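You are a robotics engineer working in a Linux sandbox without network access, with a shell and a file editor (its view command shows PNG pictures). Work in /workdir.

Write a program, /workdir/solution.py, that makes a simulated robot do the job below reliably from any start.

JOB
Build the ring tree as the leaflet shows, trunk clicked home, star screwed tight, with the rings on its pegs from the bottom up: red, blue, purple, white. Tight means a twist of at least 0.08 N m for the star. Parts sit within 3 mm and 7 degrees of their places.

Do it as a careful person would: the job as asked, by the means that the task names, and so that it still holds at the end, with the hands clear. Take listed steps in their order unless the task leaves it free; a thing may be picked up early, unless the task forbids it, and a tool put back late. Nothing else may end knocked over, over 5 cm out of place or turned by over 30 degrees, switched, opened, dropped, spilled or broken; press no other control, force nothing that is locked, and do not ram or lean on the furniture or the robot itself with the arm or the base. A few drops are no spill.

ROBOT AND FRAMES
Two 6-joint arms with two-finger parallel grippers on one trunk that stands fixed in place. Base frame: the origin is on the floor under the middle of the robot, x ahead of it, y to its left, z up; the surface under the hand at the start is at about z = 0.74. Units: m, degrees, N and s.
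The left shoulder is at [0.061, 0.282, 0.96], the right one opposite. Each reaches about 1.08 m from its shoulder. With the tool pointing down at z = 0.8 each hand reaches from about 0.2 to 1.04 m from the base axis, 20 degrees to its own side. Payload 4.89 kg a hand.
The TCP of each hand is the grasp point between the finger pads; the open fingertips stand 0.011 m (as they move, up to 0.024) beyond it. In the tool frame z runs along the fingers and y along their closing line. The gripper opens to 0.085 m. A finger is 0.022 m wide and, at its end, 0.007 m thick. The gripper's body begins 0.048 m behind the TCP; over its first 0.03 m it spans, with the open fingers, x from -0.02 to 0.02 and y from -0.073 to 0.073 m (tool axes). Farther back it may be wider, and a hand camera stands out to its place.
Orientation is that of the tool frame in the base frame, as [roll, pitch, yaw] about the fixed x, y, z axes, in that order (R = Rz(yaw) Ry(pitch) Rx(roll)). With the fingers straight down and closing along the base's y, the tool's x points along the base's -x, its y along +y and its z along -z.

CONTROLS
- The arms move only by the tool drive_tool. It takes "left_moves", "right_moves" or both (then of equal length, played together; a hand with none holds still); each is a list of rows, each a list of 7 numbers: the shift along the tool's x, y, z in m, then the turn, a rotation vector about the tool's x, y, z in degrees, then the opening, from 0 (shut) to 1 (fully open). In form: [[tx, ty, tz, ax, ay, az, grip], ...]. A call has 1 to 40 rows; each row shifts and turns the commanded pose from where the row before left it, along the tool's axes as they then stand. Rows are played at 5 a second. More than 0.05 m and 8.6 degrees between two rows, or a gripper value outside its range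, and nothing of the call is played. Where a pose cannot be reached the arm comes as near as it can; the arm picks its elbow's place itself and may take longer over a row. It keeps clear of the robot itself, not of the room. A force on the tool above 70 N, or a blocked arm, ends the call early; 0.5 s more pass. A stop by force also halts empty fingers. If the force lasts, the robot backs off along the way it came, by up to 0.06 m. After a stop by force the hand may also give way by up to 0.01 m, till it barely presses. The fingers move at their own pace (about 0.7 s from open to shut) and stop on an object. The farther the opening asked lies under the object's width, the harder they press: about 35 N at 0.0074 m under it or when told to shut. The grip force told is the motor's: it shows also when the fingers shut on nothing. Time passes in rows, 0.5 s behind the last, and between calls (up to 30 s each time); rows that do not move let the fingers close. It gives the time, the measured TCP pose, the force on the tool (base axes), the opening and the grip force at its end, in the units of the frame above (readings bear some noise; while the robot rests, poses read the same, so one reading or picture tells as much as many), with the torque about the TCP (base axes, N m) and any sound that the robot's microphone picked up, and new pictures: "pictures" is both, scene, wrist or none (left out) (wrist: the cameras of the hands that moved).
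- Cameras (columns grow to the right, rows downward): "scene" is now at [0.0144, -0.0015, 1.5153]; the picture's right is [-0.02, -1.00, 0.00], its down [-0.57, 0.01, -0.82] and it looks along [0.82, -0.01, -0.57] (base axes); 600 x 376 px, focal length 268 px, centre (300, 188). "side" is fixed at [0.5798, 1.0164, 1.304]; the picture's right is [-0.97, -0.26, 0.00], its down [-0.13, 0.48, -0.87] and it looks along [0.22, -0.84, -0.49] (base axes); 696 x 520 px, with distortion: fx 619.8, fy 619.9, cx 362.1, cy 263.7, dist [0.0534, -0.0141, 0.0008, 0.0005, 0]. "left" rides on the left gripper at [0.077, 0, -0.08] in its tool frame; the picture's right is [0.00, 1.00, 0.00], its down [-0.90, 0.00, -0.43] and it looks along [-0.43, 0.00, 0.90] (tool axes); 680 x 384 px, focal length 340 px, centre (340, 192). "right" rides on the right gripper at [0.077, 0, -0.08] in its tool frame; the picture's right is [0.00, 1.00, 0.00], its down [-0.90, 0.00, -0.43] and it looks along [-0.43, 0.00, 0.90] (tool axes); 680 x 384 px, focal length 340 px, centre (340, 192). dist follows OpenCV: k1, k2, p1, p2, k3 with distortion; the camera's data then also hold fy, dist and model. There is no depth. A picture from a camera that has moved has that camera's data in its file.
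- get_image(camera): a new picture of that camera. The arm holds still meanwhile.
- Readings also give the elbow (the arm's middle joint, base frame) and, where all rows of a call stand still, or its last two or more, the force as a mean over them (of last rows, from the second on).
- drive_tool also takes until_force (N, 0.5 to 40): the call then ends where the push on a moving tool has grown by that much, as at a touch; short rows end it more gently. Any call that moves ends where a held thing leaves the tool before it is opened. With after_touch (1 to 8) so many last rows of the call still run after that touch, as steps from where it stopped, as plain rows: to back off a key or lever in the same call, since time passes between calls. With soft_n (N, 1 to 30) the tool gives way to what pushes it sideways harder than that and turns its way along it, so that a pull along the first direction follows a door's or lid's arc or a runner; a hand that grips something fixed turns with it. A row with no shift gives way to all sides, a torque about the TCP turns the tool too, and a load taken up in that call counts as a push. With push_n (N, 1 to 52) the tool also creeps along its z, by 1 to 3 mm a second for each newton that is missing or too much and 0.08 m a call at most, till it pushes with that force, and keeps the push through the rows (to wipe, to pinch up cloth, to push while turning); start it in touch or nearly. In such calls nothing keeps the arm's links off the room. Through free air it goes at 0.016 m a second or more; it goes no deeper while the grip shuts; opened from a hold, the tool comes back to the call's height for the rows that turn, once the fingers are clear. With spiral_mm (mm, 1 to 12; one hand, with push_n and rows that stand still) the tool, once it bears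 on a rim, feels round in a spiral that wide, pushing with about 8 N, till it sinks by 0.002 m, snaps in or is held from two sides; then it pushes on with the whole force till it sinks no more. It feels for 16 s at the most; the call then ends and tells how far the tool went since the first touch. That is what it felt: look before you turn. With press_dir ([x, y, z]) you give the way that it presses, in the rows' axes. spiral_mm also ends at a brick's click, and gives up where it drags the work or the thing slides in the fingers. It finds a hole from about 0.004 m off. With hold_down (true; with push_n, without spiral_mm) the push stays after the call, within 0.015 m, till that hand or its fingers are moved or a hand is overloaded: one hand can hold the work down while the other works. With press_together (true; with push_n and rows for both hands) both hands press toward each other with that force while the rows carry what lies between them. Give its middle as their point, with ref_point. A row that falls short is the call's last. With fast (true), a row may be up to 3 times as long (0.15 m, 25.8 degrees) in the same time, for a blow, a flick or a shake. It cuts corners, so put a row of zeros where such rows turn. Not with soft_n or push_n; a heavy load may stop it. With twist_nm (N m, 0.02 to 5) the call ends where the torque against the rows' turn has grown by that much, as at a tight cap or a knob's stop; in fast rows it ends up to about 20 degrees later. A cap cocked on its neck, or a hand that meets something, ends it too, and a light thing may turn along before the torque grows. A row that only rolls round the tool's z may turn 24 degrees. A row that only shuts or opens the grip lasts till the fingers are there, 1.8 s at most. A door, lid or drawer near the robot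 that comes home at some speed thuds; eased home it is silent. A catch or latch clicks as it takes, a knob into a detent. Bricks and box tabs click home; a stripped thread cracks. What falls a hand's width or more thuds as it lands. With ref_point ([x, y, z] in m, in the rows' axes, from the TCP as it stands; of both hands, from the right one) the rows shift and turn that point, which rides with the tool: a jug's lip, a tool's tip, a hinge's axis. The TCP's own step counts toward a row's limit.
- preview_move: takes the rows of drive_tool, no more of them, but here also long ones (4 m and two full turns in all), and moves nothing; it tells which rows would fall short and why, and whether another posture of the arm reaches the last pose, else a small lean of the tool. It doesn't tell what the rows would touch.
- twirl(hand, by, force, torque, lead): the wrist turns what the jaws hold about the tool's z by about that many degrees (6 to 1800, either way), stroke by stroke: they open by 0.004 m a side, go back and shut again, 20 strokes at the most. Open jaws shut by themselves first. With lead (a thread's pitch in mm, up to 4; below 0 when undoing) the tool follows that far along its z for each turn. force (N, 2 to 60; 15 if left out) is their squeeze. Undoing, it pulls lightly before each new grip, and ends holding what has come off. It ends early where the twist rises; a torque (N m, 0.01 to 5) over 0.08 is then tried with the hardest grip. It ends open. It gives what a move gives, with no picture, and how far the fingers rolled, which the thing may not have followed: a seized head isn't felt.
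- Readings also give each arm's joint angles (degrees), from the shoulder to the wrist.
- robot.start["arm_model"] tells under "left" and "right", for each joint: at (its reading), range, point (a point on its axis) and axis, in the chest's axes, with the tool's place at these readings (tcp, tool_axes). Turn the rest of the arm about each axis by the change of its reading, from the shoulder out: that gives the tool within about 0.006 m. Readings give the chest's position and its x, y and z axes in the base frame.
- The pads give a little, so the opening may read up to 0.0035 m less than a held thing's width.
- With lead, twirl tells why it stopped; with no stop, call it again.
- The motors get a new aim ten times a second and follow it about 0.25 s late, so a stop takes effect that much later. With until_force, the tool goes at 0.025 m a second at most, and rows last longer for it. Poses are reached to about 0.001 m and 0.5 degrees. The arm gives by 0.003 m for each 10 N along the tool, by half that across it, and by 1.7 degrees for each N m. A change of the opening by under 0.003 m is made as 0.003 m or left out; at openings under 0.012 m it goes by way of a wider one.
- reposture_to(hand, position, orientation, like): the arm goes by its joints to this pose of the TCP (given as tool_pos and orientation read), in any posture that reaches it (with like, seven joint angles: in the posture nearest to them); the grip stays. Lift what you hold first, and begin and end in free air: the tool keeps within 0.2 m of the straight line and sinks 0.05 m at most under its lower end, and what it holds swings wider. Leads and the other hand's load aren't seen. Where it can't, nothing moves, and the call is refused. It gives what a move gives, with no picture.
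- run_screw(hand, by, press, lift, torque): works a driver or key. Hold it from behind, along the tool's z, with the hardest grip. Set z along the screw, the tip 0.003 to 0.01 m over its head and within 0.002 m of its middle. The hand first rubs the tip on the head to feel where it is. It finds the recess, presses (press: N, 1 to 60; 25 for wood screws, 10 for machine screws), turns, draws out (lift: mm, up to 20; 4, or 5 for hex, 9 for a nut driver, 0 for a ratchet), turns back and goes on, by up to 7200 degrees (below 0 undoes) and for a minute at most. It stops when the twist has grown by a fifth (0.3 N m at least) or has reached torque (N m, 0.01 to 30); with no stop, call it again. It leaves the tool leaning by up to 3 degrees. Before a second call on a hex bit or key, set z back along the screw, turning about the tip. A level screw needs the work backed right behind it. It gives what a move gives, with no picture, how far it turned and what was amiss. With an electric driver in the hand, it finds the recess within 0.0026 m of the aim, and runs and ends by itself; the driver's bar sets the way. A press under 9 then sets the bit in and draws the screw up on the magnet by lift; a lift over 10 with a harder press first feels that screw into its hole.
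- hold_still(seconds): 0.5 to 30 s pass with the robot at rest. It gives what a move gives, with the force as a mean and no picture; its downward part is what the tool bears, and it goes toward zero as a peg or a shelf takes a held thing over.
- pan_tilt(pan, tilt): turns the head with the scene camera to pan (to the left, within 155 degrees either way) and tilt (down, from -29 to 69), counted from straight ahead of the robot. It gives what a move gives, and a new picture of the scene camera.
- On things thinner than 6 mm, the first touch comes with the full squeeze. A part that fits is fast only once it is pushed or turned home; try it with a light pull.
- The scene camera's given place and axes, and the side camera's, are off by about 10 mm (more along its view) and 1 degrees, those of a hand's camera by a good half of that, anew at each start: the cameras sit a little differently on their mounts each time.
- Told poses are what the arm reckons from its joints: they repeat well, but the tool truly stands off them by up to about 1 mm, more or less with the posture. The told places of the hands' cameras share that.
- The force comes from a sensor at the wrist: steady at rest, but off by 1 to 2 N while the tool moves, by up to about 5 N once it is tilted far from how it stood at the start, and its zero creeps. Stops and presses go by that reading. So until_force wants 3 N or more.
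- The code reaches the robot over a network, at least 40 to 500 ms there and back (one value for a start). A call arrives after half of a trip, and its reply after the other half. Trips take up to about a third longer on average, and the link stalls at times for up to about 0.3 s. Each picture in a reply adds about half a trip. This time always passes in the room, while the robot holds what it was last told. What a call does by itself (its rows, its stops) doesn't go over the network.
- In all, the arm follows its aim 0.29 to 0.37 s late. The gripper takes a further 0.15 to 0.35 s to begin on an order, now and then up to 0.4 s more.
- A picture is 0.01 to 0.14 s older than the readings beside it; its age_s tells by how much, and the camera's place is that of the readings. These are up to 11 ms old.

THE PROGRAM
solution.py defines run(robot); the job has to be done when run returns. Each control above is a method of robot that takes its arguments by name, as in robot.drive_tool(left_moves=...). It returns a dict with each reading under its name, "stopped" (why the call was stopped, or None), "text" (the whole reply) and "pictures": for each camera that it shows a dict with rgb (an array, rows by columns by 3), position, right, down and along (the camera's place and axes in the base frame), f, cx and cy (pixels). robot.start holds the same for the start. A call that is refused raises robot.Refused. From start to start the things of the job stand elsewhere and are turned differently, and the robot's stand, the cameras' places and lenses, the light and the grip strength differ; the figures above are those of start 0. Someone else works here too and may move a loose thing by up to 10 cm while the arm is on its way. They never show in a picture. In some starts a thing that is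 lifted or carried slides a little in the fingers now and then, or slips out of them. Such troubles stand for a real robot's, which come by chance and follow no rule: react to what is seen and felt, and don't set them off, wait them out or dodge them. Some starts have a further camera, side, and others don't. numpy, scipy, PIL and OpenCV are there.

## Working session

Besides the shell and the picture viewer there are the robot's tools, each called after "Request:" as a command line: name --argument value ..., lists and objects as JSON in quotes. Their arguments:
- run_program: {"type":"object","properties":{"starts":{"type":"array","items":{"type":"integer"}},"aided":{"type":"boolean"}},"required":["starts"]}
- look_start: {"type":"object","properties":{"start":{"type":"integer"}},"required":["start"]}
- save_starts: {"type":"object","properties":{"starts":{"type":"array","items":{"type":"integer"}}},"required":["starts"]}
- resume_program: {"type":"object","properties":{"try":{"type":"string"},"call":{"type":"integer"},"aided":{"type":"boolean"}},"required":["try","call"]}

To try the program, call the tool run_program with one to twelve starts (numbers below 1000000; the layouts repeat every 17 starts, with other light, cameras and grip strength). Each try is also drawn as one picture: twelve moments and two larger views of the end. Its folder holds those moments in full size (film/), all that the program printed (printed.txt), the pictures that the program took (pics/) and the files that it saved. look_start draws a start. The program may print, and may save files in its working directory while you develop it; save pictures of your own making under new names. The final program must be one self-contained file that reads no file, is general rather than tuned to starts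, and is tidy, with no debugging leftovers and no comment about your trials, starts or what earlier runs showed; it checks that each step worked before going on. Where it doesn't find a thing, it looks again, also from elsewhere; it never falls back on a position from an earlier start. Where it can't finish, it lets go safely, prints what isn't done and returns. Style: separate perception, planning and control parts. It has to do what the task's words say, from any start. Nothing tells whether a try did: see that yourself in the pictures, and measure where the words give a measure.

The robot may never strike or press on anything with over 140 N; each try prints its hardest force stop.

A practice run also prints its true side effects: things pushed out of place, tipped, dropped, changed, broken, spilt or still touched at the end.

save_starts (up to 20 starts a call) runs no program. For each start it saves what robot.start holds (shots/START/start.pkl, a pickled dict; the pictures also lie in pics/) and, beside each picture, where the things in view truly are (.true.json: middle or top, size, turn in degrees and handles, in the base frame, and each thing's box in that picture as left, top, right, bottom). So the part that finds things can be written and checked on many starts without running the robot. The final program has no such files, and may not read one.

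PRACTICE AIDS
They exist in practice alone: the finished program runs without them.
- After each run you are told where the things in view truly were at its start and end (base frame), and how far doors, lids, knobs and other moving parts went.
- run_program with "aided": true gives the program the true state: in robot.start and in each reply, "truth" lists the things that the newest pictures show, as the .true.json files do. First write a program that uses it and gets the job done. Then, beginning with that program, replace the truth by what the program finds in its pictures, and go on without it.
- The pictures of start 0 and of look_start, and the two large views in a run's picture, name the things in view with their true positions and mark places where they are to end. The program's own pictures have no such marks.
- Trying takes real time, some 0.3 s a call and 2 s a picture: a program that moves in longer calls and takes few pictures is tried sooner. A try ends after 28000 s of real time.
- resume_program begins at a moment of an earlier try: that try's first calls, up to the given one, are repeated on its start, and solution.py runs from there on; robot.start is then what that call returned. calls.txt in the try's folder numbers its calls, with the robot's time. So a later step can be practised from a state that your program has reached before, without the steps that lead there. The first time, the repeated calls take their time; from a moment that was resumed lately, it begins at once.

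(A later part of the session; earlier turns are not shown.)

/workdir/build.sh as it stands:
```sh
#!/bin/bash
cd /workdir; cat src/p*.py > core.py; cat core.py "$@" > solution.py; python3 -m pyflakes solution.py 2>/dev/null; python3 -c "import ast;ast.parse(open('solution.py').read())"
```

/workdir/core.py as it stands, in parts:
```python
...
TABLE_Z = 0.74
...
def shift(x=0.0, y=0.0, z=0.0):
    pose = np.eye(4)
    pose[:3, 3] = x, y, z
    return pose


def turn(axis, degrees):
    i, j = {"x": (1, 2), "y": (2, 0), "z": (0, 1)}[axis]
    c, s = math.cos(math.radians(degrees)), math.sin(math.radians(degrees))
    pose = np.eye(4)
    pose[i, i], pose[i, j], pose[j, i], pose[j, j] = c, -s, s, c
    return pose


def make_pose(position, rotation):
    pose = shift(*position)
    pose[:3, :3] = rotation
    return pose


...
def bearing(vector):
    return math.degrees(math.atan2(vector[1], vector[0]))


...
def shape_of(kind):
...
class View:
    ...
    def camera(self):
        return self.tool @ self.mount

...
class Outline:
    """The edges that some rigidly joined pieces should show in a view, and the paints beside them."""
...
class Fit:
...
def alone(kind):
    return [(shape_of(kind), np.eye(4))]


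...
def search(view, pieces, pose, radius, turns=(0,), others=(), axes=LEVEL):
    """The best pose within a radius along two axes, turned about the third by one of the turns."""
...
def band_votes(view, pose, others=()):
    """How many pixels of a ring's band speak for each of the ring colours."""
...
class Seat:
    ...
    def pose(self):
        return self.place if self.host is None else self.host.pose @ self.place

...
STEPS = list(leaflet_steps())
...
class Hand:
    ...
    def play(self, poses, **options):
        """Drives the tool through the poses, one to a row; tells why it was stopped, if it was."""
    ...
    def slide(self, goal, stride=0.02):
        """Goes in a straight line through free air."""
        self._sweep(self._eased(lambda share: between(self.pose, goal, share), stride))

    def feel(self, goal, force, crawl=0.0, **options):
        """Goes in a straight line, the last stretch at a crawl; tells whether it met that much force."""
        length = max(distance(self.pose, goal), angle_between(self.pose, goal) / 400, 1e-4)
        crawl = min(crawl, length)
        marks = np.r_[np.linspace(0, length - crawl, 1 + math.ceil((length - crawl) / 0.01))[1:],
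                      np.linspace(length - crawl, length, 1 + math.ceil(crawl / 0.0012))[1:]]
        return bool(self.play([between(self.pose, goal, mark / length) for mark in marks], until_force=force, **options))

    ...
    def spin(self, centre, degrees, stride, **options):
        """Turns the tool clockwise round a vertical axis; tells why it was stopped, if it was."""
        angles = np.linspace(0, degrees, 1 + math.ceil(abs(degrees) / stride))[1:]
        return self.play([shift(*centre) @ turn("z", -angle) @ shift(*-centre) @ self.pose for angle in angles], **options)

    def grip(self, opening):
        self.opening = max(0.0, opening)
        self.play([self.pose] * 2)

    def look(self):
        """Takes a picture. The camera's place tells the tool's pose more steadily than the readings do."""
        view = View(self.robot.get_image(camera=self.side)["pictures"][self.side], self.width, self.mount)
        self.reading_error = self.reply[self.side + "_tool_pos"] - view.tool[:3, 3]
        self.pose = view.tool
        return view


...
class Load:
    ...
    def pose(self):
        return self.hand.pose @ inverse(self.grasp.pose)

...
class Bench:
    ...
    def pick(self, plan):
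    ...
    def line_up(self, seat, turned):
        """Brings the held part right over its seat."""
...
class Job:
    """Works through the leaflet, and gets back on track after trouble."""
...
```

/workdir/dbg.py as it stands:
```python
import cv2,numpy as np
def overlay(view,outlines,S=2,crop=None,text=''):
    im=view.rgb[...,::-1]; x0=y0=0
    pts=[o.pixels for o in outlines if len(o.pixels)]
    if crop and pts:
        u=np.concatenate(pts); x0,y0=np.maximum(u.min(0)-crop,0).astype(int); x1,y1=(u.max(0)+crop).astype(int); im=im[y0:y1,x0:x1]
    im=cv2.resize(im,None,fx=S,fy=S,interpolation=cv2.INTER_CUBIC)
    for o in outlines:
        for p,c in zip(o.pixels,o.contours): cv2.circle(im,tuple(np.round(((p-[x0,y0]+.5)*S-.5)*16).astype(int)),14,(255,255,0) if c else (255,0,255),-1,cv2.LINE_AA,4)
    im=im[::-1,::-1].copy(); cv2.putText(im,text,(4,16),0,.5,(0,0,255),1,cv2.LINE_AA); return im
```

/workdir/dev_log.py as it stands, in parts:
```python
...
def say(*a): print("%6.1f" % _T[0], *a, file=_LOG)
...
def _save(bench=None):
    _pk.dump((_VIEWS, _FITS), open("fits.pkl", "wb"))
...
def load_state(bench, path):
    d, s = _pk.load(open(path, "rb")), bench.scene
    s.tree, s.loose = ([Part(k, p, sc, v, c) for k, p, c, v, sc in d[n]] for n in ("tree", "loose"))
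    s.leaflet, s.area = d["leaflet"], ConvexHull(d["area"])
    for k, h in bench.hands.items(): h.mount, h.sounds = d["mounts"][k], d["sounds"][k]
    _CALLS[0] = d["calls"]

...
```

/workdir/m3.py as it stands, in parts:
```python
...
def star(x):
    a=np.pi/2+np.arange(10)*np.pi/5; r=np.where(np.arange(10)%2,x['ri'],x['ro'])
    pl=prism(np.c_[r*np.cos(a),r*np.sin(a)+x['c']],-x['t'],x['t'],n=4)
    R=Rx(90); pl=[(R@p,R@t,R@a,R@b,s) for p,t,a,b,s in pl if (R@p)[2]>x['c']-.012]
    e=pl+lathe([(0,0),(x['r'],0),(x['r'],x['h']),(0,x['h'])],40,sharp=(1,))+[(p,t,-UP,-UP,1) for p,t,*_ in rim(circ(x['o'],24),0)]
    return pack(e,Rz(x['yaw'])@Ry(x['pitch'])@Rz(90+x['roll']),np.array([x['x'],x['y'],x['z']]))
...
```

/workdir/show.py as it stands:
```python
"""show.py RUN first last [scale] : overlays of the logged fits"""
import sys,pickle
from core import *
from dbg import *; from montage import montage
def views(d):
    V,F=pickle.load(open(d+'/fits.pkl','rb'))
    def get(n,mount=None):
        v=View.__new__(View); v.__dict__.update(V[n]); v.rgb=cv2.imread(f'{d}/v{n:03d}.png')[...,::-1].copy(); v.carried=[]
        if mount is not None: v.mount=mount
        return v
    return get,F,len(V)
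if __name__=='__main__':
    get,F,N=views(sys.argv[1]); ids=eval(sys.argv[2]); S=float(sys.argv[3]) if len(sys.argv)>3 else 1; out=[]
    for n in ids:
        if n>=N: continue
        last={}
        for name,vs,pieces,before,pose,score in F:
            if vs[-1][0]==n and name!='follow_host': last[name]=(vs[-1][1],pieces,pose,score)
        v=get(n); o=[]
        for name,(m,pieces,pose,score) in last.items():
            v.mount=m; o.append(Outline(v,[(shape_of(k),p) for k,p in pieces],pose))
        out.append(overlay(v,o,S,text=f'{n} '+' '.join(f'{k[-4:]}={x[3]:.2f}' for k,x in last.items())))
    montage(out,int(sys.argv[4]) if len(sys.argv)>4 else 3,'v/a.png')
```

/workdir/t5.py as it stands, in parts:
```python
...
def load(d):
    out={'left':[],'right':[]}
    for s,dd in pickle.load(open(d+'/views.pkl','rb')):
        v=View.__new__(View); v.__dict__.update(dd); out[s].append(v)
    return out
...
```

```bash
cd /workdir; sed 's/   */ /g' runs/016_start1/log.txt | cut -c1-200; python3 show.py runs/016_start1 "range(0,12)" 0.66 3
```

```text
 0.0 PICK star [ 0.705 -0.007] left tilt 0 cam low at [0. 0. 0.055] cost 0.1 to trunk call 496
1198.0 look l v0 call 499 d(mm)=[ 0.8 -0.5 0.8] r=[-0.1 0.1 -0.1] re [-0.4 0.5 0.1] w 0.0272
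1198.0 locate star v [0] sc 0.81 sn 0.57 n 126 d(mm)=[ 1.6 -0.3 -0.1] r=[-0. -0. 1.2]
1202.8 play l 11 {'until_force': 6.0} stop: None off [-0.4 0.7 -0.7] z 0.0547 F [ 0.3 -0.7 0.8] Tz 0.010 j6 54 w 0.0272 
1202.8 look l v1 call 501 d(mm)=[-0.8 0.8 -1.1] r=[-0.1 0.2 -0.3] re [-0.1 0.5 0.5] w 0.0272
1202.8 between star 0.78
1205.0 play l 2 {} stop: None off [-0.2 0. 0.1] z 0.0544 F [-0.4 -0.2 0.8] Tz 0.020 j6 55 w 0.01 
1211.8 look l v2 call 505 d(mm)=[0.2 0.1 0.1] r=[ 0.1 0. -0. ] re [-0.3 0.4 0.4] w 0.01
1211.8 follow_load star v [2] sc 0.58 sn 0.51 n 71 d(mm)=[-0. -0. 0.] r=[-0. 0.1 -0. ]
1211.8 follow_tree base v [2] sc 0.50 sn 0.36 n 165 d(mm)=[ 0.1 -0. 0. ] r=[ 0. 0. -0.1]
1214.7 look l v3 call 507 d(mm)=[-0.3 0.1 0.3] r=[ 0.1 0.1 -0.2] re [0.2 0.4 0.3] w 0.01
1214.7 follow_load star v [3] sc 0.54 sn 0.47 n 72 d(mm)=[-0. -0. -0.] r=[-0. 0. -0.]
1214.7 follow_tree base v [2, 3] sc 0.52 sn 0.36 n 164 d(mm)=[-0.2 0.2 -0. ] r=[ 0. -0. -0.]
1214.7 goal z 0.2940
1219.2 play l 18 {'until_force': 4} stop: row 13 (left hand): TOUCH off [-0.8 -0. 7.7] z 0.3017 F [ 0.4 -0.9 0.8] Tz 0.010 j6 2 w 0.01 
1219.2 look l v4 call 509 d(mm)=[ 0.7 0.2 -0.3] r=[ 0.1 -0. -0. ] re [-0.5 0.3 0.6] w 0.01
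1221.0 play l 3 {'push_n': 4, 'twist_nm': 0.14} stop: None off [ 0.2 0. -0.1] z 0.3013 F [-0.2 -0.2 4.7] Tz 0.040 j6 -29 w 0.01 
1222.5 play l 3 {'push_n': 4, 'twist_nm': 0.14} stop: None off [ 0. 0.1 -0.1] z 0.3012 F [ 0.4 -0.5 3. ] Tz 0.020 j6 -58 w 0.01 
1223.9 play l 3 {'push_n': 4, 'twist_nm': 0.14} stop: None off [-0.1 0.1 -0.1] z 0.3011 F [ 0.7 -0.2 3.3] Tz 0.030 j6 -88 w 0.01 
1223.9 look l v5 call 513 d(mm)=[0.2 0.1 0.3] r=[ 0.1 0.1 -0.1] re [-0.6 0.1 0.3] w 0.01
1226.3 play l 2 {} stop: None off [ 0.2 0.1 -1.7] z 0.2997 F [-0.4 -0.3 0.6] Tz 0.010 j6 -88 w 0.07 
1226.3 look l v6 call 515 d(mm)=[-0.4 -0. -1.8] r=[0. 0.1 0.1] re [-0.1 0.2 0.4] w 0.07
1229.1 look l v7 call 517 d(mm)=[ 0.1 -0.2 0.2] r=[0.1 0.1 0.1] re [-0.4 0.8 0.1] w 0.07
1231.5 play l 2 {} stop: None off [0.1 0. 0.1] z 0.2999 F [ 0. -0.8 0.9] Tz 0.000 j6 92 w 0.01 
1232.9 play l 3 {'push_n': 4, 'twist_nm': 0.14} stop: None off [ 0.3 -0. -0.1] z 0.2997 F [3. 0. 4.7] Tz 0.040 j6 46 w 0.01 
1234.3 play l 3 {'push_n': 4, 'twist_nm': 0.14} stop: None off [ 0.5 -0.1 -0.1] z 0.2996 F [ 2.3 -0.5 5.1] Tz 0.020 j6 2 w 0.01 
1235.7 play l 3 {'push_n': 4, 'twist_nm': 0.14} stop: None off [ 0.4 0. -0.1] z 0.2995 F [ 3.5 -0.2 1.8] Tz 0.040 j6 -44 w 0.01 
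1237.4 play l 3 {'push_n': 4, 'twist_nm': 0.14} stop: None off [-0.3 -0.2 -0.1] z 0.2994 F [ 3.8 -1.6 4.6] Tz 0.030 j6 -88 w 0.01 
1237.4 look l v8 call 523 d(mm)=[ 0.2 0.6 -0.2] r=[-0. 0. -0.1] re [-0.6 0.1 0.3] w 0.01
```

View /workdir/v/a.png

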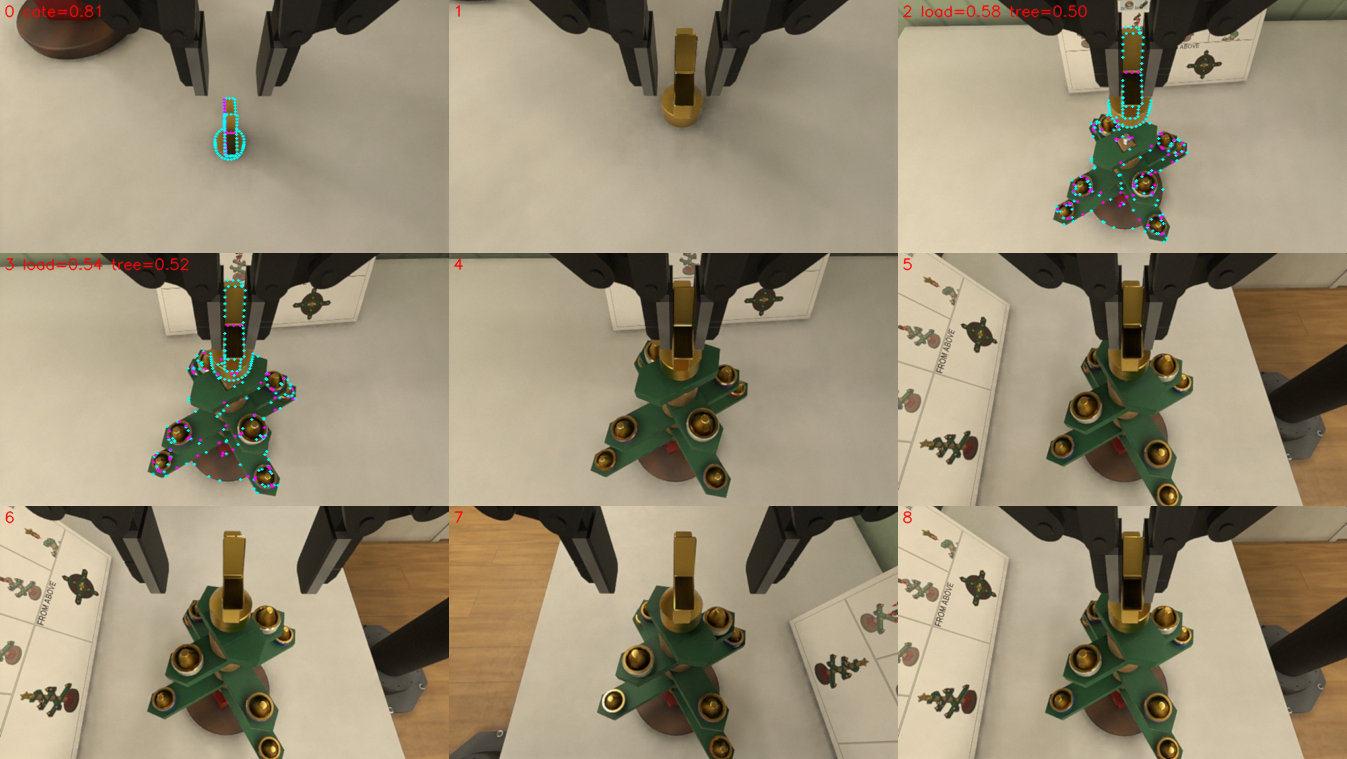

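```bash
cd /workdir && cat > dev_e2.py <<'EOF'

def run(robot):
    job = Job(robot); b, s = job.bench, job.scene
    try:
        load_state(b, "/workdir/runs/015_start1/star.pkl")
        plan = s.plan(STEPS[-1]); b.pick(plan)
        seat, hand = plan.seat, b.load.hand
        b.line_up(seat, plan.turned)
        goal = seat.pose @ plan.turned @ b.load.grasp.pose; say("goal z %.4f" % (goal[2, 3] - TABLE_Z))
        hand.feel(goal, 4, 0.02); v = hand.look()
        centre = hand.pose[:3, 3].copy()
        hand.spin(centre, 90, 10, push_n=4, twist_nm=0.1)
        z = hand.height
        for k in range(20):
            hand.grip(0.07)
            back = make_pose((*centre[:2], z), (turn("z", 180) @ hand.pose)[:3, :3])
            hand.spin(centre, -180, 23); hand.look(); hand.slide(back)
            hand.grip(0)
            angles = np.linspace(0, 180, 19)[1:]
            stopped = hand.play([shift(*centre) @ shift(z=-a / 360000) @ turn("z", -a) @ shift(*-centre) @ hand.pose for a in angles], twist_nm=0.1)
            z -= 0.0005
            if stopped: break
        say(hand.reply["text"])
        def state(tag):
            v = hand.look(); t = [t for t in v.truth if t["name"] == "tree base"]
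            say(tag, "yaw %.1f" % bearing(v.tool[:3, 0]), "T", hand.torque, "F", hand.force, "w", hand.width, t and t[0]["yaw"], hand.sounds)
        state("stop")
        for k in range(8):
            hand.spin(centre, 2, 1); state("more")
        for k in range(4):
            hand.spin(centre, 5, 1, push_n=25); state("pushed")
    except Exception:
        say(_tb.format_exc())
    _save()
EOF
./build.sh dev_log.py dev_e2.py
```

```text
(no output)
```

Request:
resume_program --try "015_start1" --call 496 --aided true

```text
start 1: the program ran to its end; ended at 1401 s after 111 calls; force stops 0; side effects: rt star is still touched; picture: runs/017_start1/film.png
truly, at the start (base frame, m): tree base middle [0.764, 0.247, 0.765], turned 28.0 degrees; wooden bead middle [0.631, -0.054, 0.753], turned 154.0 degrees; longest bough middle [0.919, 0.395, 0.757], turned 77.0 degrees; red ring middle [0.881, 0.032, 0.745], turned -42.0 degrees; red ring middle [0.737, -0.129, 0.745], turned 146.0 degrees; wooden bead middle [0.905, 0.23, 0.753], turned -74.0 degrees; long bough middle [0.719, 0.548, 0.757], turned -9.0 degrees; blue ring middle [0.63, -0.171, 0.745], turned 123.0 degrees; blue ring middle [0.716, 0.044, 0.745], turned 167.0 degrees; wooden bead middle [0.942, 0.004, 0.753], turned 174.0 degrees; medium bough middle [0.553, 0.351, 0.757], turned -101.0 degrees; purple ring middle [0.747, -0.005, 0.745], turned 109.0 degrees; purple ring middle [0.749, -0.061, 0.745], turned -1.0 degrees; wooden bead middle [0.632, 0.106, 0.753], turned 52.0 degrees; short bough middle [0.726, 0.433, 0.757], turned 64.0 degrees; white ring middle [0.563, 0.228, 0.745], turned -35.0 degrees
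truly, at the end (base frame, m): tree base middle [0.764, 0.247, 0.765], turned 28.0 degrees; wooden bead middle [0.765, 0.247, 0.917], turned 177.0 degrees; longest bough middle [0.764, 0.247, 0.833], turned 118.0 degrees; red ring middle [0.719, 0.333, 0.833], turned -76.0 degrees; red ring middle [0.81, 0.162, 0.833], turned -156.0 degrees; wooden bead middle [0.764, 0.247, 0.803], turned -105.0 degrees; long bough middle [0.764, 0.247, 0.871], turned 28.0 degrees; blue ring middle [0.833, 0.282, 0.871], turned 150.0 degrees; blue ring middle [0.695, 0.21, 0.871], turned 179.0 degrees; wooden bead middle [0.764, 0.248, 0.879], turned 178.0 degrees; medium bough middle [0.764, 0.247, 0.909], turned 118.0 degrees; purple ring middle [0.792, 0.196, 0.909], turned 92.0 degrees; purple ring middle [0.738, 0.298, 0.909], turned -3.0 degrees; wooden bead middle [0.764, 0.247, 0.841], turned 70.0 degrees; short bough middle [0.764, 0.247, 0.947], turned 28.0 degrees; white ring middle [0.798, 0.264, 0.947], turned -24.0 degrees
```

```bash
cd /workdir; sed 's/   */ /g' runs/017_start1/log.txt | grep -v "look l\|play l 2 {}" | tail -n +10 | cut -c1-200
```

```text
1219.3 play l 18 {'until_force': 4} stop: row 13 (left hand): TOUCH off [ 0.2 -0.5 7.3] z 0.3033 F [-0.2 -0.4 0.7] Tz 0.020 j6 2 w 0.01 
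1222.3 play l 9 {'push_n': 4, 'twist_nm': 0.1} stop: None off [-0.6 -0.3 -0.2] z 0.3032 F [-2.4 -0.5 3.4] Tz 0.030 j6 -89 w 0.01 
1235.3 play l 18 {'twist_nm': 0.1} stop: None off [-0.4 -0.1 0.1] z 0.3027 F [-0.7 -0.4 0.9] Tz 0.000 j6 -89 w 0.01 
1248.4 play l 18 {'twist_nm': 0.1} stop: None off [-0.6 -0. 0.6] z 0.3028 F [-0.2 -0.7 0.9] Tz 0.020 j6 -89 w 0.01 
1261.3 play l 18 {'twist_nm': 0.1} stop: None off [-0.3 0.1 -0.3] z 0.3013 F [-2.2 -1.2 0.6] Tz 0.010 j6 -89 w 0.01 
1274.5 play l 18 {'twist_nm': 0.1} stop: None off [-0.3 0. 0.5] z 0.3017 F [-1.9 2.8 0.8] Tz 0.030 j6 -89 w 0.01 
1287.6 play l 18 {'twist_nm': 0.1} stop: None off [-0.2 -0.1 -0.3] z 0.3004 F [-0.3 -0.3 0.4] Tz 0.010 j6 -89 w 0.01 
1300.5 play l 18 {'twist_nm': 0.1} stop: None off [-0.3 0. 0.2] z 0.3004 F [-2.3 -1.1 0.6] Tz 0.010 j6 -89 w 0.01 
1314.7 play l 18 {'twist_nm': 0.1} stop: None off [-0.4 0.1 -0.1] z 0.2996 F [-0.6 -0.8 -1.4] Tz -0.010 j6 -89 w 0.01 
1328.4 play l 18 {'twist_nm': 0.1} stop: None off [-0.1 -0. 0.3] z 0.2995 F [-0.9 -0.6 0.4] Tz 0.020 j6 -89 w 0.01 
1341.5 play l 18 {'twist_nm': 0.1} stop: None off [-0.7 -0.2 0.9] z 0.2996 F [-1.7 2.6 0.8] Tz 0.020 j6 -89 w 0.01 
1354.6 play l 18 {'twist_nm': 0.1} stop: None off [-0.3 0. -0.2] z 0.2980 F [-0.9 0.3 0.8] Tz 0.010 j6 -89 w 0.01 
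1367.5 play l 18 {'twist_nm': 0.1} stop: None off [ 0.1 -0.1 0.2] z 0.2979 F [-3.9 1.2 1.1] Tz 0.030 j6 -89 w 0.01 
1379.1 play l 18 {'twist_nm': 0.1} stop: row 10 (left hand): the torque grew by the amount asked off [-0.7 -0.5 0.1] z 0.2973 F [-1.5 0.1 1. ] Tz -0.120 j6 12 w 0.01 
1379.1 time_s: 1379.1
left_tool_pos: [0.7639, 0.2467, 1.0377]
left_orientation: [-179.9, -0.3, -171.6]
left_ft_force: [-1.5, 0.1, 1.0]
left_ft_torque: [0.01, -0.12, -0.12]
left_width: 0.01
left_grip_force: 23.0
left_joint angles: [3.1, 31.8, 0.0, 64.2, 95.7, 89.9, 11.5]
left_elbow: [0.2829, 0.4011, 1.3211]
right_tool_pos: [0.3812, -0.3418, 1.0992]
right_orientation: [179.6, -0.1, -179.8]
right_ft_force: [0.0, -0.7, 0.4]
right_ft_torque: [0.11, -0.01, 0.0]
right_width: 0.0488
right_grip_force: 0.1
right_joint angles: [-10.5, -26.5, 0.0, 116.3, 89.6, 89.7, -10.7]
right_elbow: [-0.125, -0.3792, 1.34]
left joints allow a turn about the tool's z of: [180.0, -160.0]
chest position: [0.0, -0.0002, 0.96]
chest axes: [[1.0, 0.0, 0.0], [0.0, 1.0, 0.0], [0.0, 0.0, 1.0]]
head pan, tilt: [11.8, 45.8]
stopped in row 10 (left hand): the torque grew by the amount asked; the commanded pose is now the measured one
1379.1 stop yaw -171.7 T [ 0.01 -0.12 -0.12] F [-1.5 0.1 1. ] w 0.01 28.0 ['snap', 'thud', 'thud']
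1380.7 more yaw -173.1 T [ 0.03 -0.09 0.15] F [-0.8 -0.3 1. ] w 0.01 28.0 ['snap', 'thud', 'thud']
1382.3 more yaw -175.0 T [ 0.02 -0.09 0.14] F [-0.7 -0.2 0.7] w 0.01 28.0 ['snap', 'thud', 'thud']
1383.9 more yaw -177.0 T [ 0.04 -0.1 0.17] F [-0.8 -0.3 0.8] w 0.01 28.0 ['snap', 'thud', 'thud']
1385.5 more yaw -179.2 T [ 0.06 -0.05 0.17] F [-0.3 -0.5 1.2] w 0.01 28.0 ['snap', 'thud', 'thud']
1387.1 more yaw 178.7 T [ 0. -0.08 0.17] F [-0.7 -0.2 0.7] w 0.01 28.0 ['snap', 'thud', 'thud']
1388.7 more yaw 177.5 T [ 0. -0.03 0.42] F [-0.3 -0.3 0.7] w 0.0104 28.0 ['snap', 'thud', 'thud']
1390.3 more yaw 175.7 T [ 0.06 -0.05 0.58] F [-0.4 -0.8 1.2] w 0.0108 28.0 ['snap', 'thud', 'thud']
1391.9 more yaw 173.6 T [-0.01 -0.06 0.63] F [-0.3 -0.2 0.6] w 0.0116 28.0 ['snap', 'thud', 'thud']
1394.1 play l 5 {'push_n': 25} stop: None off [ 0.6 0.1 -3.6] z 0.2934 F [-3.4 0.3 20.9] Tz 0.580 j6 -8 w 0.0136 
1394.1 pushed yaw 168.7 T [ 0.04 -0.01 0.58] F [-3.4 0.3 20.9] w 0.0136 28.0 ['snap', 'thud', 'thud']
1396.3 play l 5 {'push_n': 25} stop: None off [ 0.4 -0.2 -5.4] z 0.2881 F [-3.2 0.4 23.2] Tz 0.640 j6 -13 w 0.0156 
1396.3 pushed yaw 163.5 T [ 0.01 -0.05 0.64] F [-3.2 0.4 23.2] w 0.0156 28.0 ['snap', 'thud', 'thud']
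1398.5 play l 5 {'push_n': 25} stop: None off [-0.2 -0. -1.9] z 0.2861 F [-0.8 0.4 23.8] Tz 0.710 j6 -18 w 0.018 
1398.5 pushed yaw 158.7 T [ 0.1 -0.11 0.71] F [-0.8 0.4 23.8] w 0.018 28.0 ['snap', 'thud', 'thud']
1400.7 play l 5 {'push_n': 25} stop: None off [ 0.1 -0.3 -1.3] z 0.2851 F [-1.1 0. 22.4] Tz 0.710 j6 -23 w 0.0204 
1400.7 pushed yaw 153.9 T [-0.03 -0.2 0.71] F [-1.1 0. 22.4] w 0.0204 28.0 ['snap', 'thud', 'thud']
```

```bash
cd /workdir
cat > t15.py <<'EOF'
# presence scores on seats: after (retreat view) and before (staging view)
from show import *
np.set_printoptions(precision=2,suppress=True,linewidth=200,floatmode='fixed')
for run in sys.argv[1:]:
    get,F,N=views(run); count=1; lastviews=[]
    for name,vs,pieces,before,pose,score in F:
        if name!='follow_tree': continue
        if len(pieces)>count:
            count=len(pieces); kind,place=pieces[-1]; P=pose@place
            others=[(shape_of(k),pose@p) for k,p in pieces[:-1]]
            row=[]
            for n in (vs[-1][0],*lastviews[:1]):
                v=get(n); o=Outline(v,alone(kind),P,others)
                f=search(v,alone(kind),P,0.0015,(0,),others,v.camera[:3,:2].T) if len(o.points) else Fit(P,0,0)
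                row.append('v%d sc %.2f share %.2f n %d'%(n,f.score,f.share,len(o.points))+(' %s'%band_votes(v,f.pose,others) if kind=='ring' else ''))
            print(kind,' | '.join(row))
        lastviews=[n for n,_ in vs]
EOF
./build.sh; python3 t15.py runs/015_start1
```

```text
trunk v27 sc 0.81 share 0.68 n 124 | v25 sc 0.69 share 0.60 n 98
bead v33 sc 0.79 share 0.82 n 73 | v31 sc 0.00 share 0.00 n 0
longest bough v38 sc 0.76 share 0.74 n 211 | v36 sc 0.02 share 0.48 n 135
ring v44 sc 0.56 share 0.82 n 99 [4.78 0.00 0.00 0.35] | v41 sc 0.17 share 0.82 n 100 [0.00 0.00 0.00 0.00]
ring v59 sc 0.41 share 0.87 n 111 [2.41 0.00 0.00 0.00] | v57 sc 0.01 share 0.87 n 111 [0.00 0.00 0.00 0.00]
bead v64 sc 0.80 share 0.82 n 73 | v62 sc 0.00 share 0.00 n 0
long bough v79 sc 0.75 share 0.38 n 89 | v77 sc -0.00 share 0.08 n 22
ring v84 sc 0.53 share 0.87 n 111 [0.00 2.64 0.00 0.64] | v82 sc 0.17 share 0.87 n 112 [0.00 0.00 0.00 0.00]
ring v90 sc 0.62 share 0.87 n 111 [0.00 2.75 0.00 0.63] | v87 sc 0.19 share 0.87 n 111 [0.00 0.00 0.00 0.00]
bead v95 sc 0.92 share 0.89 n 83 | v93 sc 0.00 share 0.00 n 0
medium bough v119 sc 0.76 share 0.71 n 167 | v117 sc 0.04 share 0.79 n 183
ring v124 sc 0.55 share 0.87 n 111 [0.03 0.00 2.75 0.54] | v122 sc 0.07 share 0.87 n 112 [0.00 0.00 0.00 0.00]
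ring v129 sc 0.50 share 0.87 n 111 [0.27 0.00 1.94 0.95] | v127 sc 0.14 share 0.87 n 112 [0.00 0.00 0.00 0.00]
bead v134 sc 0.74 share 0.82 n 73 | v132 sc 0.11 share 0.08 n 10
short bough v139 sc 0.62 share 0.81 n 166 | v137 sc 0.05 share 0.82 n 176
ring v144 sc 0.51 share 0.87 n 111 [0.00 0.00 0.00 3.69] | v142 sc 0.09 share 0.87 n 111 [0.00 0.00 0.00 0.00]
ring v149 sc 0.55 share 0.87 n 110 [0.00 0.00 0.00 2.52] | v147 sc 0.16 share 0.87 n 112 [0.00 0.00 0.00 0.00]
bead v164 sc 0.78 share 0.79 n 75 | v162 sc -0.00 share 0.76 n 75
top bough v169 sc 0.83 share 0.85 n 104 | v167 sc -0.04 share 0.85 n 104
```

```bash
cd /workdir && ls && wc -l src/*.py && cat build.sh
```

```text
build.sh
cal_left.pkl
cal_left2.pkl
core.py
dbg.py
dev_e1.py
dev_e2.py
dev_log.py
dev_survey.py
geo0.pkl
lg.sh
lib0.py
m1.py
m2.py
m3.py
m4.py
meas.py
montage.py
mounts0.pkl
pics
runs
shots
show.py
solution.py
src
start0
t1.py
t10.py
t11.py
t12.py
t13.py
t14.py
t15.py
t2.py
t3.py
t4.py
t5.py
t6.py
t7.py
t8.py
t9.py
v
  301 src/p1_geometry.py
  610 src/p2_perception.py
  245 src/p3_planning.py
  368 src/p4_grasps.py
  122 src/p5_control.py
  341 src/p6_bench.py
   60 src/p7_job.py
 2047 total
#!/bin/bash
cd /workdir; cat src/p*.py > core.py; cat core.py "$@" > solution.py; python3 -m pyflakes solution.py 2>/dev/null; python3 -c "import ast;ast.parse(open('solution.py').read())"
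```

```bash
cd /workdir && cat src/p1_geometry.py
```

```text
"""Builds the ring tree with two arms.

Parts of this file:
  1. Geometry and the shapes of the kit and of the hand.
  2. Perception: fits those shapes to the pictures of the hands' cameras.
  3. Planning: reach, clearance, grasps and paths.
  4. Control: the arms' moves.
  5. The job, step by step as on the leaflet.

Lengths are in metres, angles in degrees, poses are 4 x 4 matrices in the base frame.
"""
import heapq
import itertools
import math
from dataclasses import dataclass, field, replace
from functools import cache, cached_property

import cv2
import numpy as np
from scipy.optimize import least_squares, linear_sum_assignment
from scipy.spatial import ConvexHull, cKDTree
from scipy.spatial.transform import Rotation

# ======================================================================================
# 1. Geometry and shapes
# ======================================================================================

UP = np.array([0.0, 0.0, 1.0])
TABLE_Z = 0.74
ROOM_Y = (-0.56, 0.85)
LEAFLET_WIDTH, LEAFLET_LEAN = 0.42, 20.0


def shift(x=0.0, y=0.0, z=0.0):
    pose = np.eye(4)
    pose[:3, 3] = x, y, z
    return pose


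def turn(axis, degrees):
    i, j = {"x": (1, 2), "y": (2, 0), "z": (0, 1)}[axis]
    c, s = math.cos(math.radians(degrees)), math.sin(math.radians(degrees))
    pose = np.eye(4)
    pose[i, i], pose[i, j], pose[j, i], pose[j, j] = c, -s, s, c
    return pose


def make_pose(position, rotation):
    pose = shift(*position)
    pose[:3, :3] = rotation
    return pose


def twist(step):
    """The pose for a shift (step[:3]) and a rotation vector in radians (step[3:])."""
    return make_pose(step[:3], Rotation.from_rotvec(step[3:]).as_matrix())


def inverse(pose):
    return np.linalg.inv(pose)


def apply(pose, points):
    return np.asarray(points) @ pose[:3, :3].T + pose[:3, 3]


def unit(vector):
    return vector / np.linalg.norm(vector)


def raised(pose, height):
    return shift(z=height) @ pose


def distance(a, b):
    return float(np.linalg.norm(a[:3, 3] - b[:3, 3]))


def angle_between(a, b):
    cosine = (np.sum(a[:3, :3] * b[:3, :3]) - 1) / 2
    return math.degrees(math.acos(min(1.0, max(-1.0, cosine))))


def bearing(vector):
    return math.degrees(math.atan2(vector[1], vector[0]))


def lean(pose):
    """The angle between a pose's z axis and the vertical."""
    return math.degrees(math.acos(min(1.0, max(-1.0, pose[2, 2]))))


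def aim(azimuth, tilt, roll=0.0):
    """A tool that points down, tilted toward the azimuth; with roll 0 its camera is on the low side."""
    return turn("z", azimuth) @ turn("y", 180 - tilt) @ turn("z", roll)


def thinned(points, spacing):
    """One of the points for each cell of a grid."""
    cells = np.round(points / spacing).astype(np.int64) @ (1 << 40, 1 << 20, 1)
    return points[np.unique(cells, return_index=True)[1]]


class Shape:
    """A surface made of lofts: triangles for what it hides, edge samples for its outline."""

    def __init__(self, *lofts):
        triangles, paints, edges, skin = [], [], [], []
        for rings, band_paints in lofts:
            rings = np.array(rings)
            following = np.roll(rings, -1, axis=1)
            normals = np.cross(following[1:] - rings[:-1], rings[1:] - following[:-1])
            normals /= np.linalg.norm(normals, axis=2, keepdims=True)
            closed = np.allclose(rings[0], rings[-1])
            for i, j in np.ndindex(normals.shape[:2]):
                a, b, c, d = rings[i, j], following[i, j], following[i + 1, j], rings[i + 1, j]
                for triangle in ((a, b, c), (a, c, d)):
                    if np.linalg.norm(np.cross(triangle[1] - a, triangle[2] - a)) > 1e-10:
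                        triangles.append(triangle)
                        paints.append(band_paints[i])
                for near, far in zip(self._across(a, d, b, c), self._across(b, c, a, d)):
                    skin += list(self._across(near, far, near, far))
                edges += [(p, d - a, normals[i, j - 1], normals[i, j], False) for p in self._along(a, d)]
                if i > 0 or closed:
                    seam = band_paints[i - 1] != band_paints[i]
                    edges += [(p, b - a, normals[i - 1, j], normals[i, j], seam) for p in self._along(a, b)]
        self.triangles, self.paints = np.array(triangles), np.array(paints)
        self.points, tangents, self.normal_a, self.normal_b, seams = map(np.array, zip(*edges))
        self.tangents = tangents / np.linalg.norm(tangents, axis=1, keepdims=True)
        self.creases = seams | (np.sum(self.normal_a * self.normal_b, axis=1) < 0.5)
        skin = np.array(skin)
        self.skin = thinned(skin, 0.004)
        self.low, self.high = skin.min(axis=0), skin.max(axis=0)

    @staticmethod
    def _along(a, b):
        length = np.linalg.norm(b - a)
        count = max(1, round(length / 0.003)) if length > 0.0012 else 0
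        return [a + (b - a) * (k + 0.5) / count for k in range(count)]

    @staticmethod
    def _across(a, b, c, d):
        """Points from a to b, as many as the longer of the edges ab and cd needs."""
        return np.linspace(a, b, 1 + math.ceil(max(np.linalg.norm(b - a), np.linalg.norm(d - c)) / 0.005))


def circle(sides):
    angles = np.arange(sides) * 2 * math.pi / sides
    return np.c_[np.cos(angles), np.sin(angles)]


SQUARE = np.array([(1.0, -1.0), (1.0, 1.0), (-1.0, 1.0), (-1.0, -1.0)])


def loft(section, profile, paint, pose=np.eye(4)):
    """Scales a section to each (size, height) of the profile; paint is one name, or one for each band."""
    rings = [apply(pose, np.c_[section * size, np.full(len(section), height)]) for size, height in profile]
    return rings, [paint] * (len(profile) - 1) if isinstance(paint, str) else paint


def cuboid(low, high, paint):
    middle, half = (np.array(high) + low) / 2, (np.array(high) - low) / 2
    profile = [(0, -half[2]), (1, -half[2]), (1, half[2]), (0, half[2])]
    return loft(SQUARE * half[:2], profile, paint, shift(*middle))


# The kit. Each part's origin is the middle of its underside, with z along the trunk.
SOCKET_FLOOR, SOCKET_TOP = 0.018, 0.050
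TRUNK_LENGTH, STUD_LENGTH = 0.222, 0.012
BEAD_HEIGHT, PLATE_HEIGHT, PEG_TOP = 0.026, 0.012, 0.034
PEG_INSET = 0.022
BOUGH_LENGTHS = {"longest bough": 0.24, "long bough": 0.20, "medium bough": 0.16, "short bough": 0.12,
                 "top bough": 0.072}
RING_COLOURS = ("red", "blue", "purple", "white")
STAR_MIDDLE = 0.0384


def peg_offsets(kind):
    reach = BOUGH_LENGTHS[kind] / 2 - PEG_INSET
    return () if kind == "top bough" else (reach, -reach)


def bough_shape(kind):
    end, half, hole, top = BOUGH_LENGTHS[kind] / 2, 0.015, 0.0077, PLATE_HEIGHT - 0.0005
    rim = np.array([(end - 0.012, -half), (end, 0), (end - 0.012, half)])
    bore = np.array([(hole, -hole), (hole, 0), (hole, hole)])
    rings = [np.c_[np.vstack([side, -side]), np.full(6, height)]
             for side, height in ((bore, 0), (rim, 0), (rim, top), (bore, top), (bore, 0))]
    peg = [(0, top), (0.0082, top), (0.0081, 0.019), (0.003, PEG_TOP - 0.0005), (0, PEG_TOP - 0.0005)]
    return Shape((rings, ["green"] * 4), *[loft(circle(20), peg, "gold", shift(x)) for x in peg_offsets(kind)])


def star_shape():
    section = (circle(10) * np.tile([0.0265, 0.0122], 5)[:, None]) @ turn("z", 90)[:2, :2].T
    plate = [(0, -0.0044), (1, -0.0044), (1, 0.0044), (0, 0.0044)]
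    hub = [(0, 0), (0.0135, 0), (0.0135, 0.0141), (0.004, 0.028), (0, 0.028)]
    return Shape(loft(circle(28), hub, "gold"), loft(section, plate, "gold", shift(z=STAR_MIDDLE) @ turn("x", 90)))


@cache
def shape_of(kind):
    if kind == "base":
        disc = [(0, 0), (0.0697, 0), (0.0697, 0.0157), (0.0677, 0.0177), (0, 0.0177)]
        block = [(0, 0.0177), (0.024, 0.0177), (0.024, 0.0493), (0.009, 0.0493), (0.0075, 0.048),
                 (0.0075, SOCKET_FLOOR), (0, SOCKET_FLOOR)]
        return Shape(loft(circle(64), disc, "brown"), loft(SQUARE, block, ["red"] * 4 + ["plain"] * 2))
    if kind == "trunk":
        top = TRUNK_LENGTH
        wood = [(0, 0), (0.0055, 0), (0.007, 0.0015), (0.007, top - 0.0015), (0.0055, top), (0, top)]
        stud = [(0, top), (0.0027, top), (0.0027, top + STUD_LENGTH), (0, top + STUD_LENGTH)]
        return Shape(loft(SQUARE, wood, "wood"), loft(circle(12), stud, "plain"))
    if kind == "bead":
        profile = [(0.0104, 0), (0.016, 0), (0.016, 0.0257), (0.0104, BEAD_HEIGHT), (0.0104, 0)]
        return Shape(loft(circle(32), profile, "wood"))
    if kind == "ring":
        profile = [(0.0096, 0), (0.0117, 0), (0.0117, 0.0085), (0.0111, 0.01), (0.0096, 0.0097), (0.0096, 0)]
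        return Shape(loft(circle(32), profile, ["gold", "band", "gold", "gold", "gold"]))
    return star_shape() if kind == "star" else bough_shape(kind)


@cache
def symmetries(kind, flipped=False):
    """The turns about its own z that leave a part looking the same; with flipped, also those end over end."""
    count = {"base": 4, "trunk": 4, "bead": 24, "ring": 24}.get(kind, 2)
    turns = [turn("z", 360 * k / count) for k in range(count)]
    flip = shift(z=shape_of(kind).high[2]) @ turn("x", 180)
    return turns + [flip @ turned for turned in turns if flipped and kind in ("bead", "ring")]


def lying(kind):
    """How a loose part rests on the table, from a frame on the table under its middle."""
    if kind == "trunk":
        return shift(-TRUNK_LENGTH / 2, 0, 0.007) @ turn("y", 90)
    if kind == "star":
        return shift(-0.03, 0, 0.0149) @ turn("y", 98.7) @ turn("z", 90)
    return np.eye(4)


def on_table(x, y, yaw=0.0):
    return shift(x, y, TABLE_Z) @ turn("z", yaw)


@dataclass(eq=False)
class Part:
    kind: str
    pose: np.ndarray
    score: float = 0.0
    colour_votes: np.ndarray = field(default_factory=lambda: np.zeros(len(RING_COLOURS)))
    colour: str = ""

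    @property
    def name(self):
        return f"{self.colour} {self.kind}".strip()

    @property
    def shape(self):
        return shape_of(self.kind)

    @property
    def middle(self):
        return apply(self.pose, (self.shape.low + self.shape.high) / 2)

    @property
    def skin(self):
        return apply(self.pose, self.shape.skin)


# The hand, in the tool frame.
FULL_OPENING = 0.0852
PAD_HALF_WIDTH, PAD_THICKNESS, PAD_LENGTH = 0.011, 0.007, 0.0375
NOMINAL_MOUNT = shift(0.0767, 0, -0.08) @ turn("y", -25.5) @ turn("z", 90)


def fingertip(opening):
    """How far the fingertips stand beyond the TCP; they swing on links 0.0571 long."""
    return 0.0245 - 0.0571 + math.sqrt(0.0571 ** 2 - (opening / 2 - 0.006) ** 2)


def finger_boxes(opening):
    """The pads first, then the finger backs and links, each as (low corner, high corner)."""
    inner, tip = opening / 2, fingertip(opening)
    one_side = [((-PAD_HALF_WIDTH, inner, tip - PAD_LENGTH), (PAD_HALF_WIDTH, inner + PAD_THICKNESS, tip)),
                ((-0.008, inner + PAD_THICKNESS, tip - PAD_LENGTH), (0.008, inner + 0.014, tip - 0.006)),
                ((-0.018, inner, tip - 0.055), (0.018, inner + 0.033, tip - PAD_LENGTH)),
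                ((-0.018, min(inner, 0.02), -0.095), (0.018, 0.064 + opening / 8, tip - 0.055))]
    boxes = []
    for low, high in one_side:
        boxes += [(low, high), ((low[0], -high[1], low[2]), (high[0], -low[1], high[2]))]
    return boxes


BODY_BOXES = [((-0.02, -0.042, -0.10), (0.02, 0.042, -0.048)),
              ((-0.056, -0.018, -0.122), (-0.028, 0.018, -0.083)),
              ((0.036, -0.006, -0.126), (0.07, 0.006, -0.098)),
              ((0.065, -0.014, -0.115), (0.094, 0.014, -0.080)),
              ((0.09, -0.014, -0.11), (0.101, 0.014, -0.092))]


@cache
def hand_shape(opening):
    return Shape(*[cuboid(low, high, "hand") for low, high in finger_boxes(opening) + BODY_BOXES[:1]])
```

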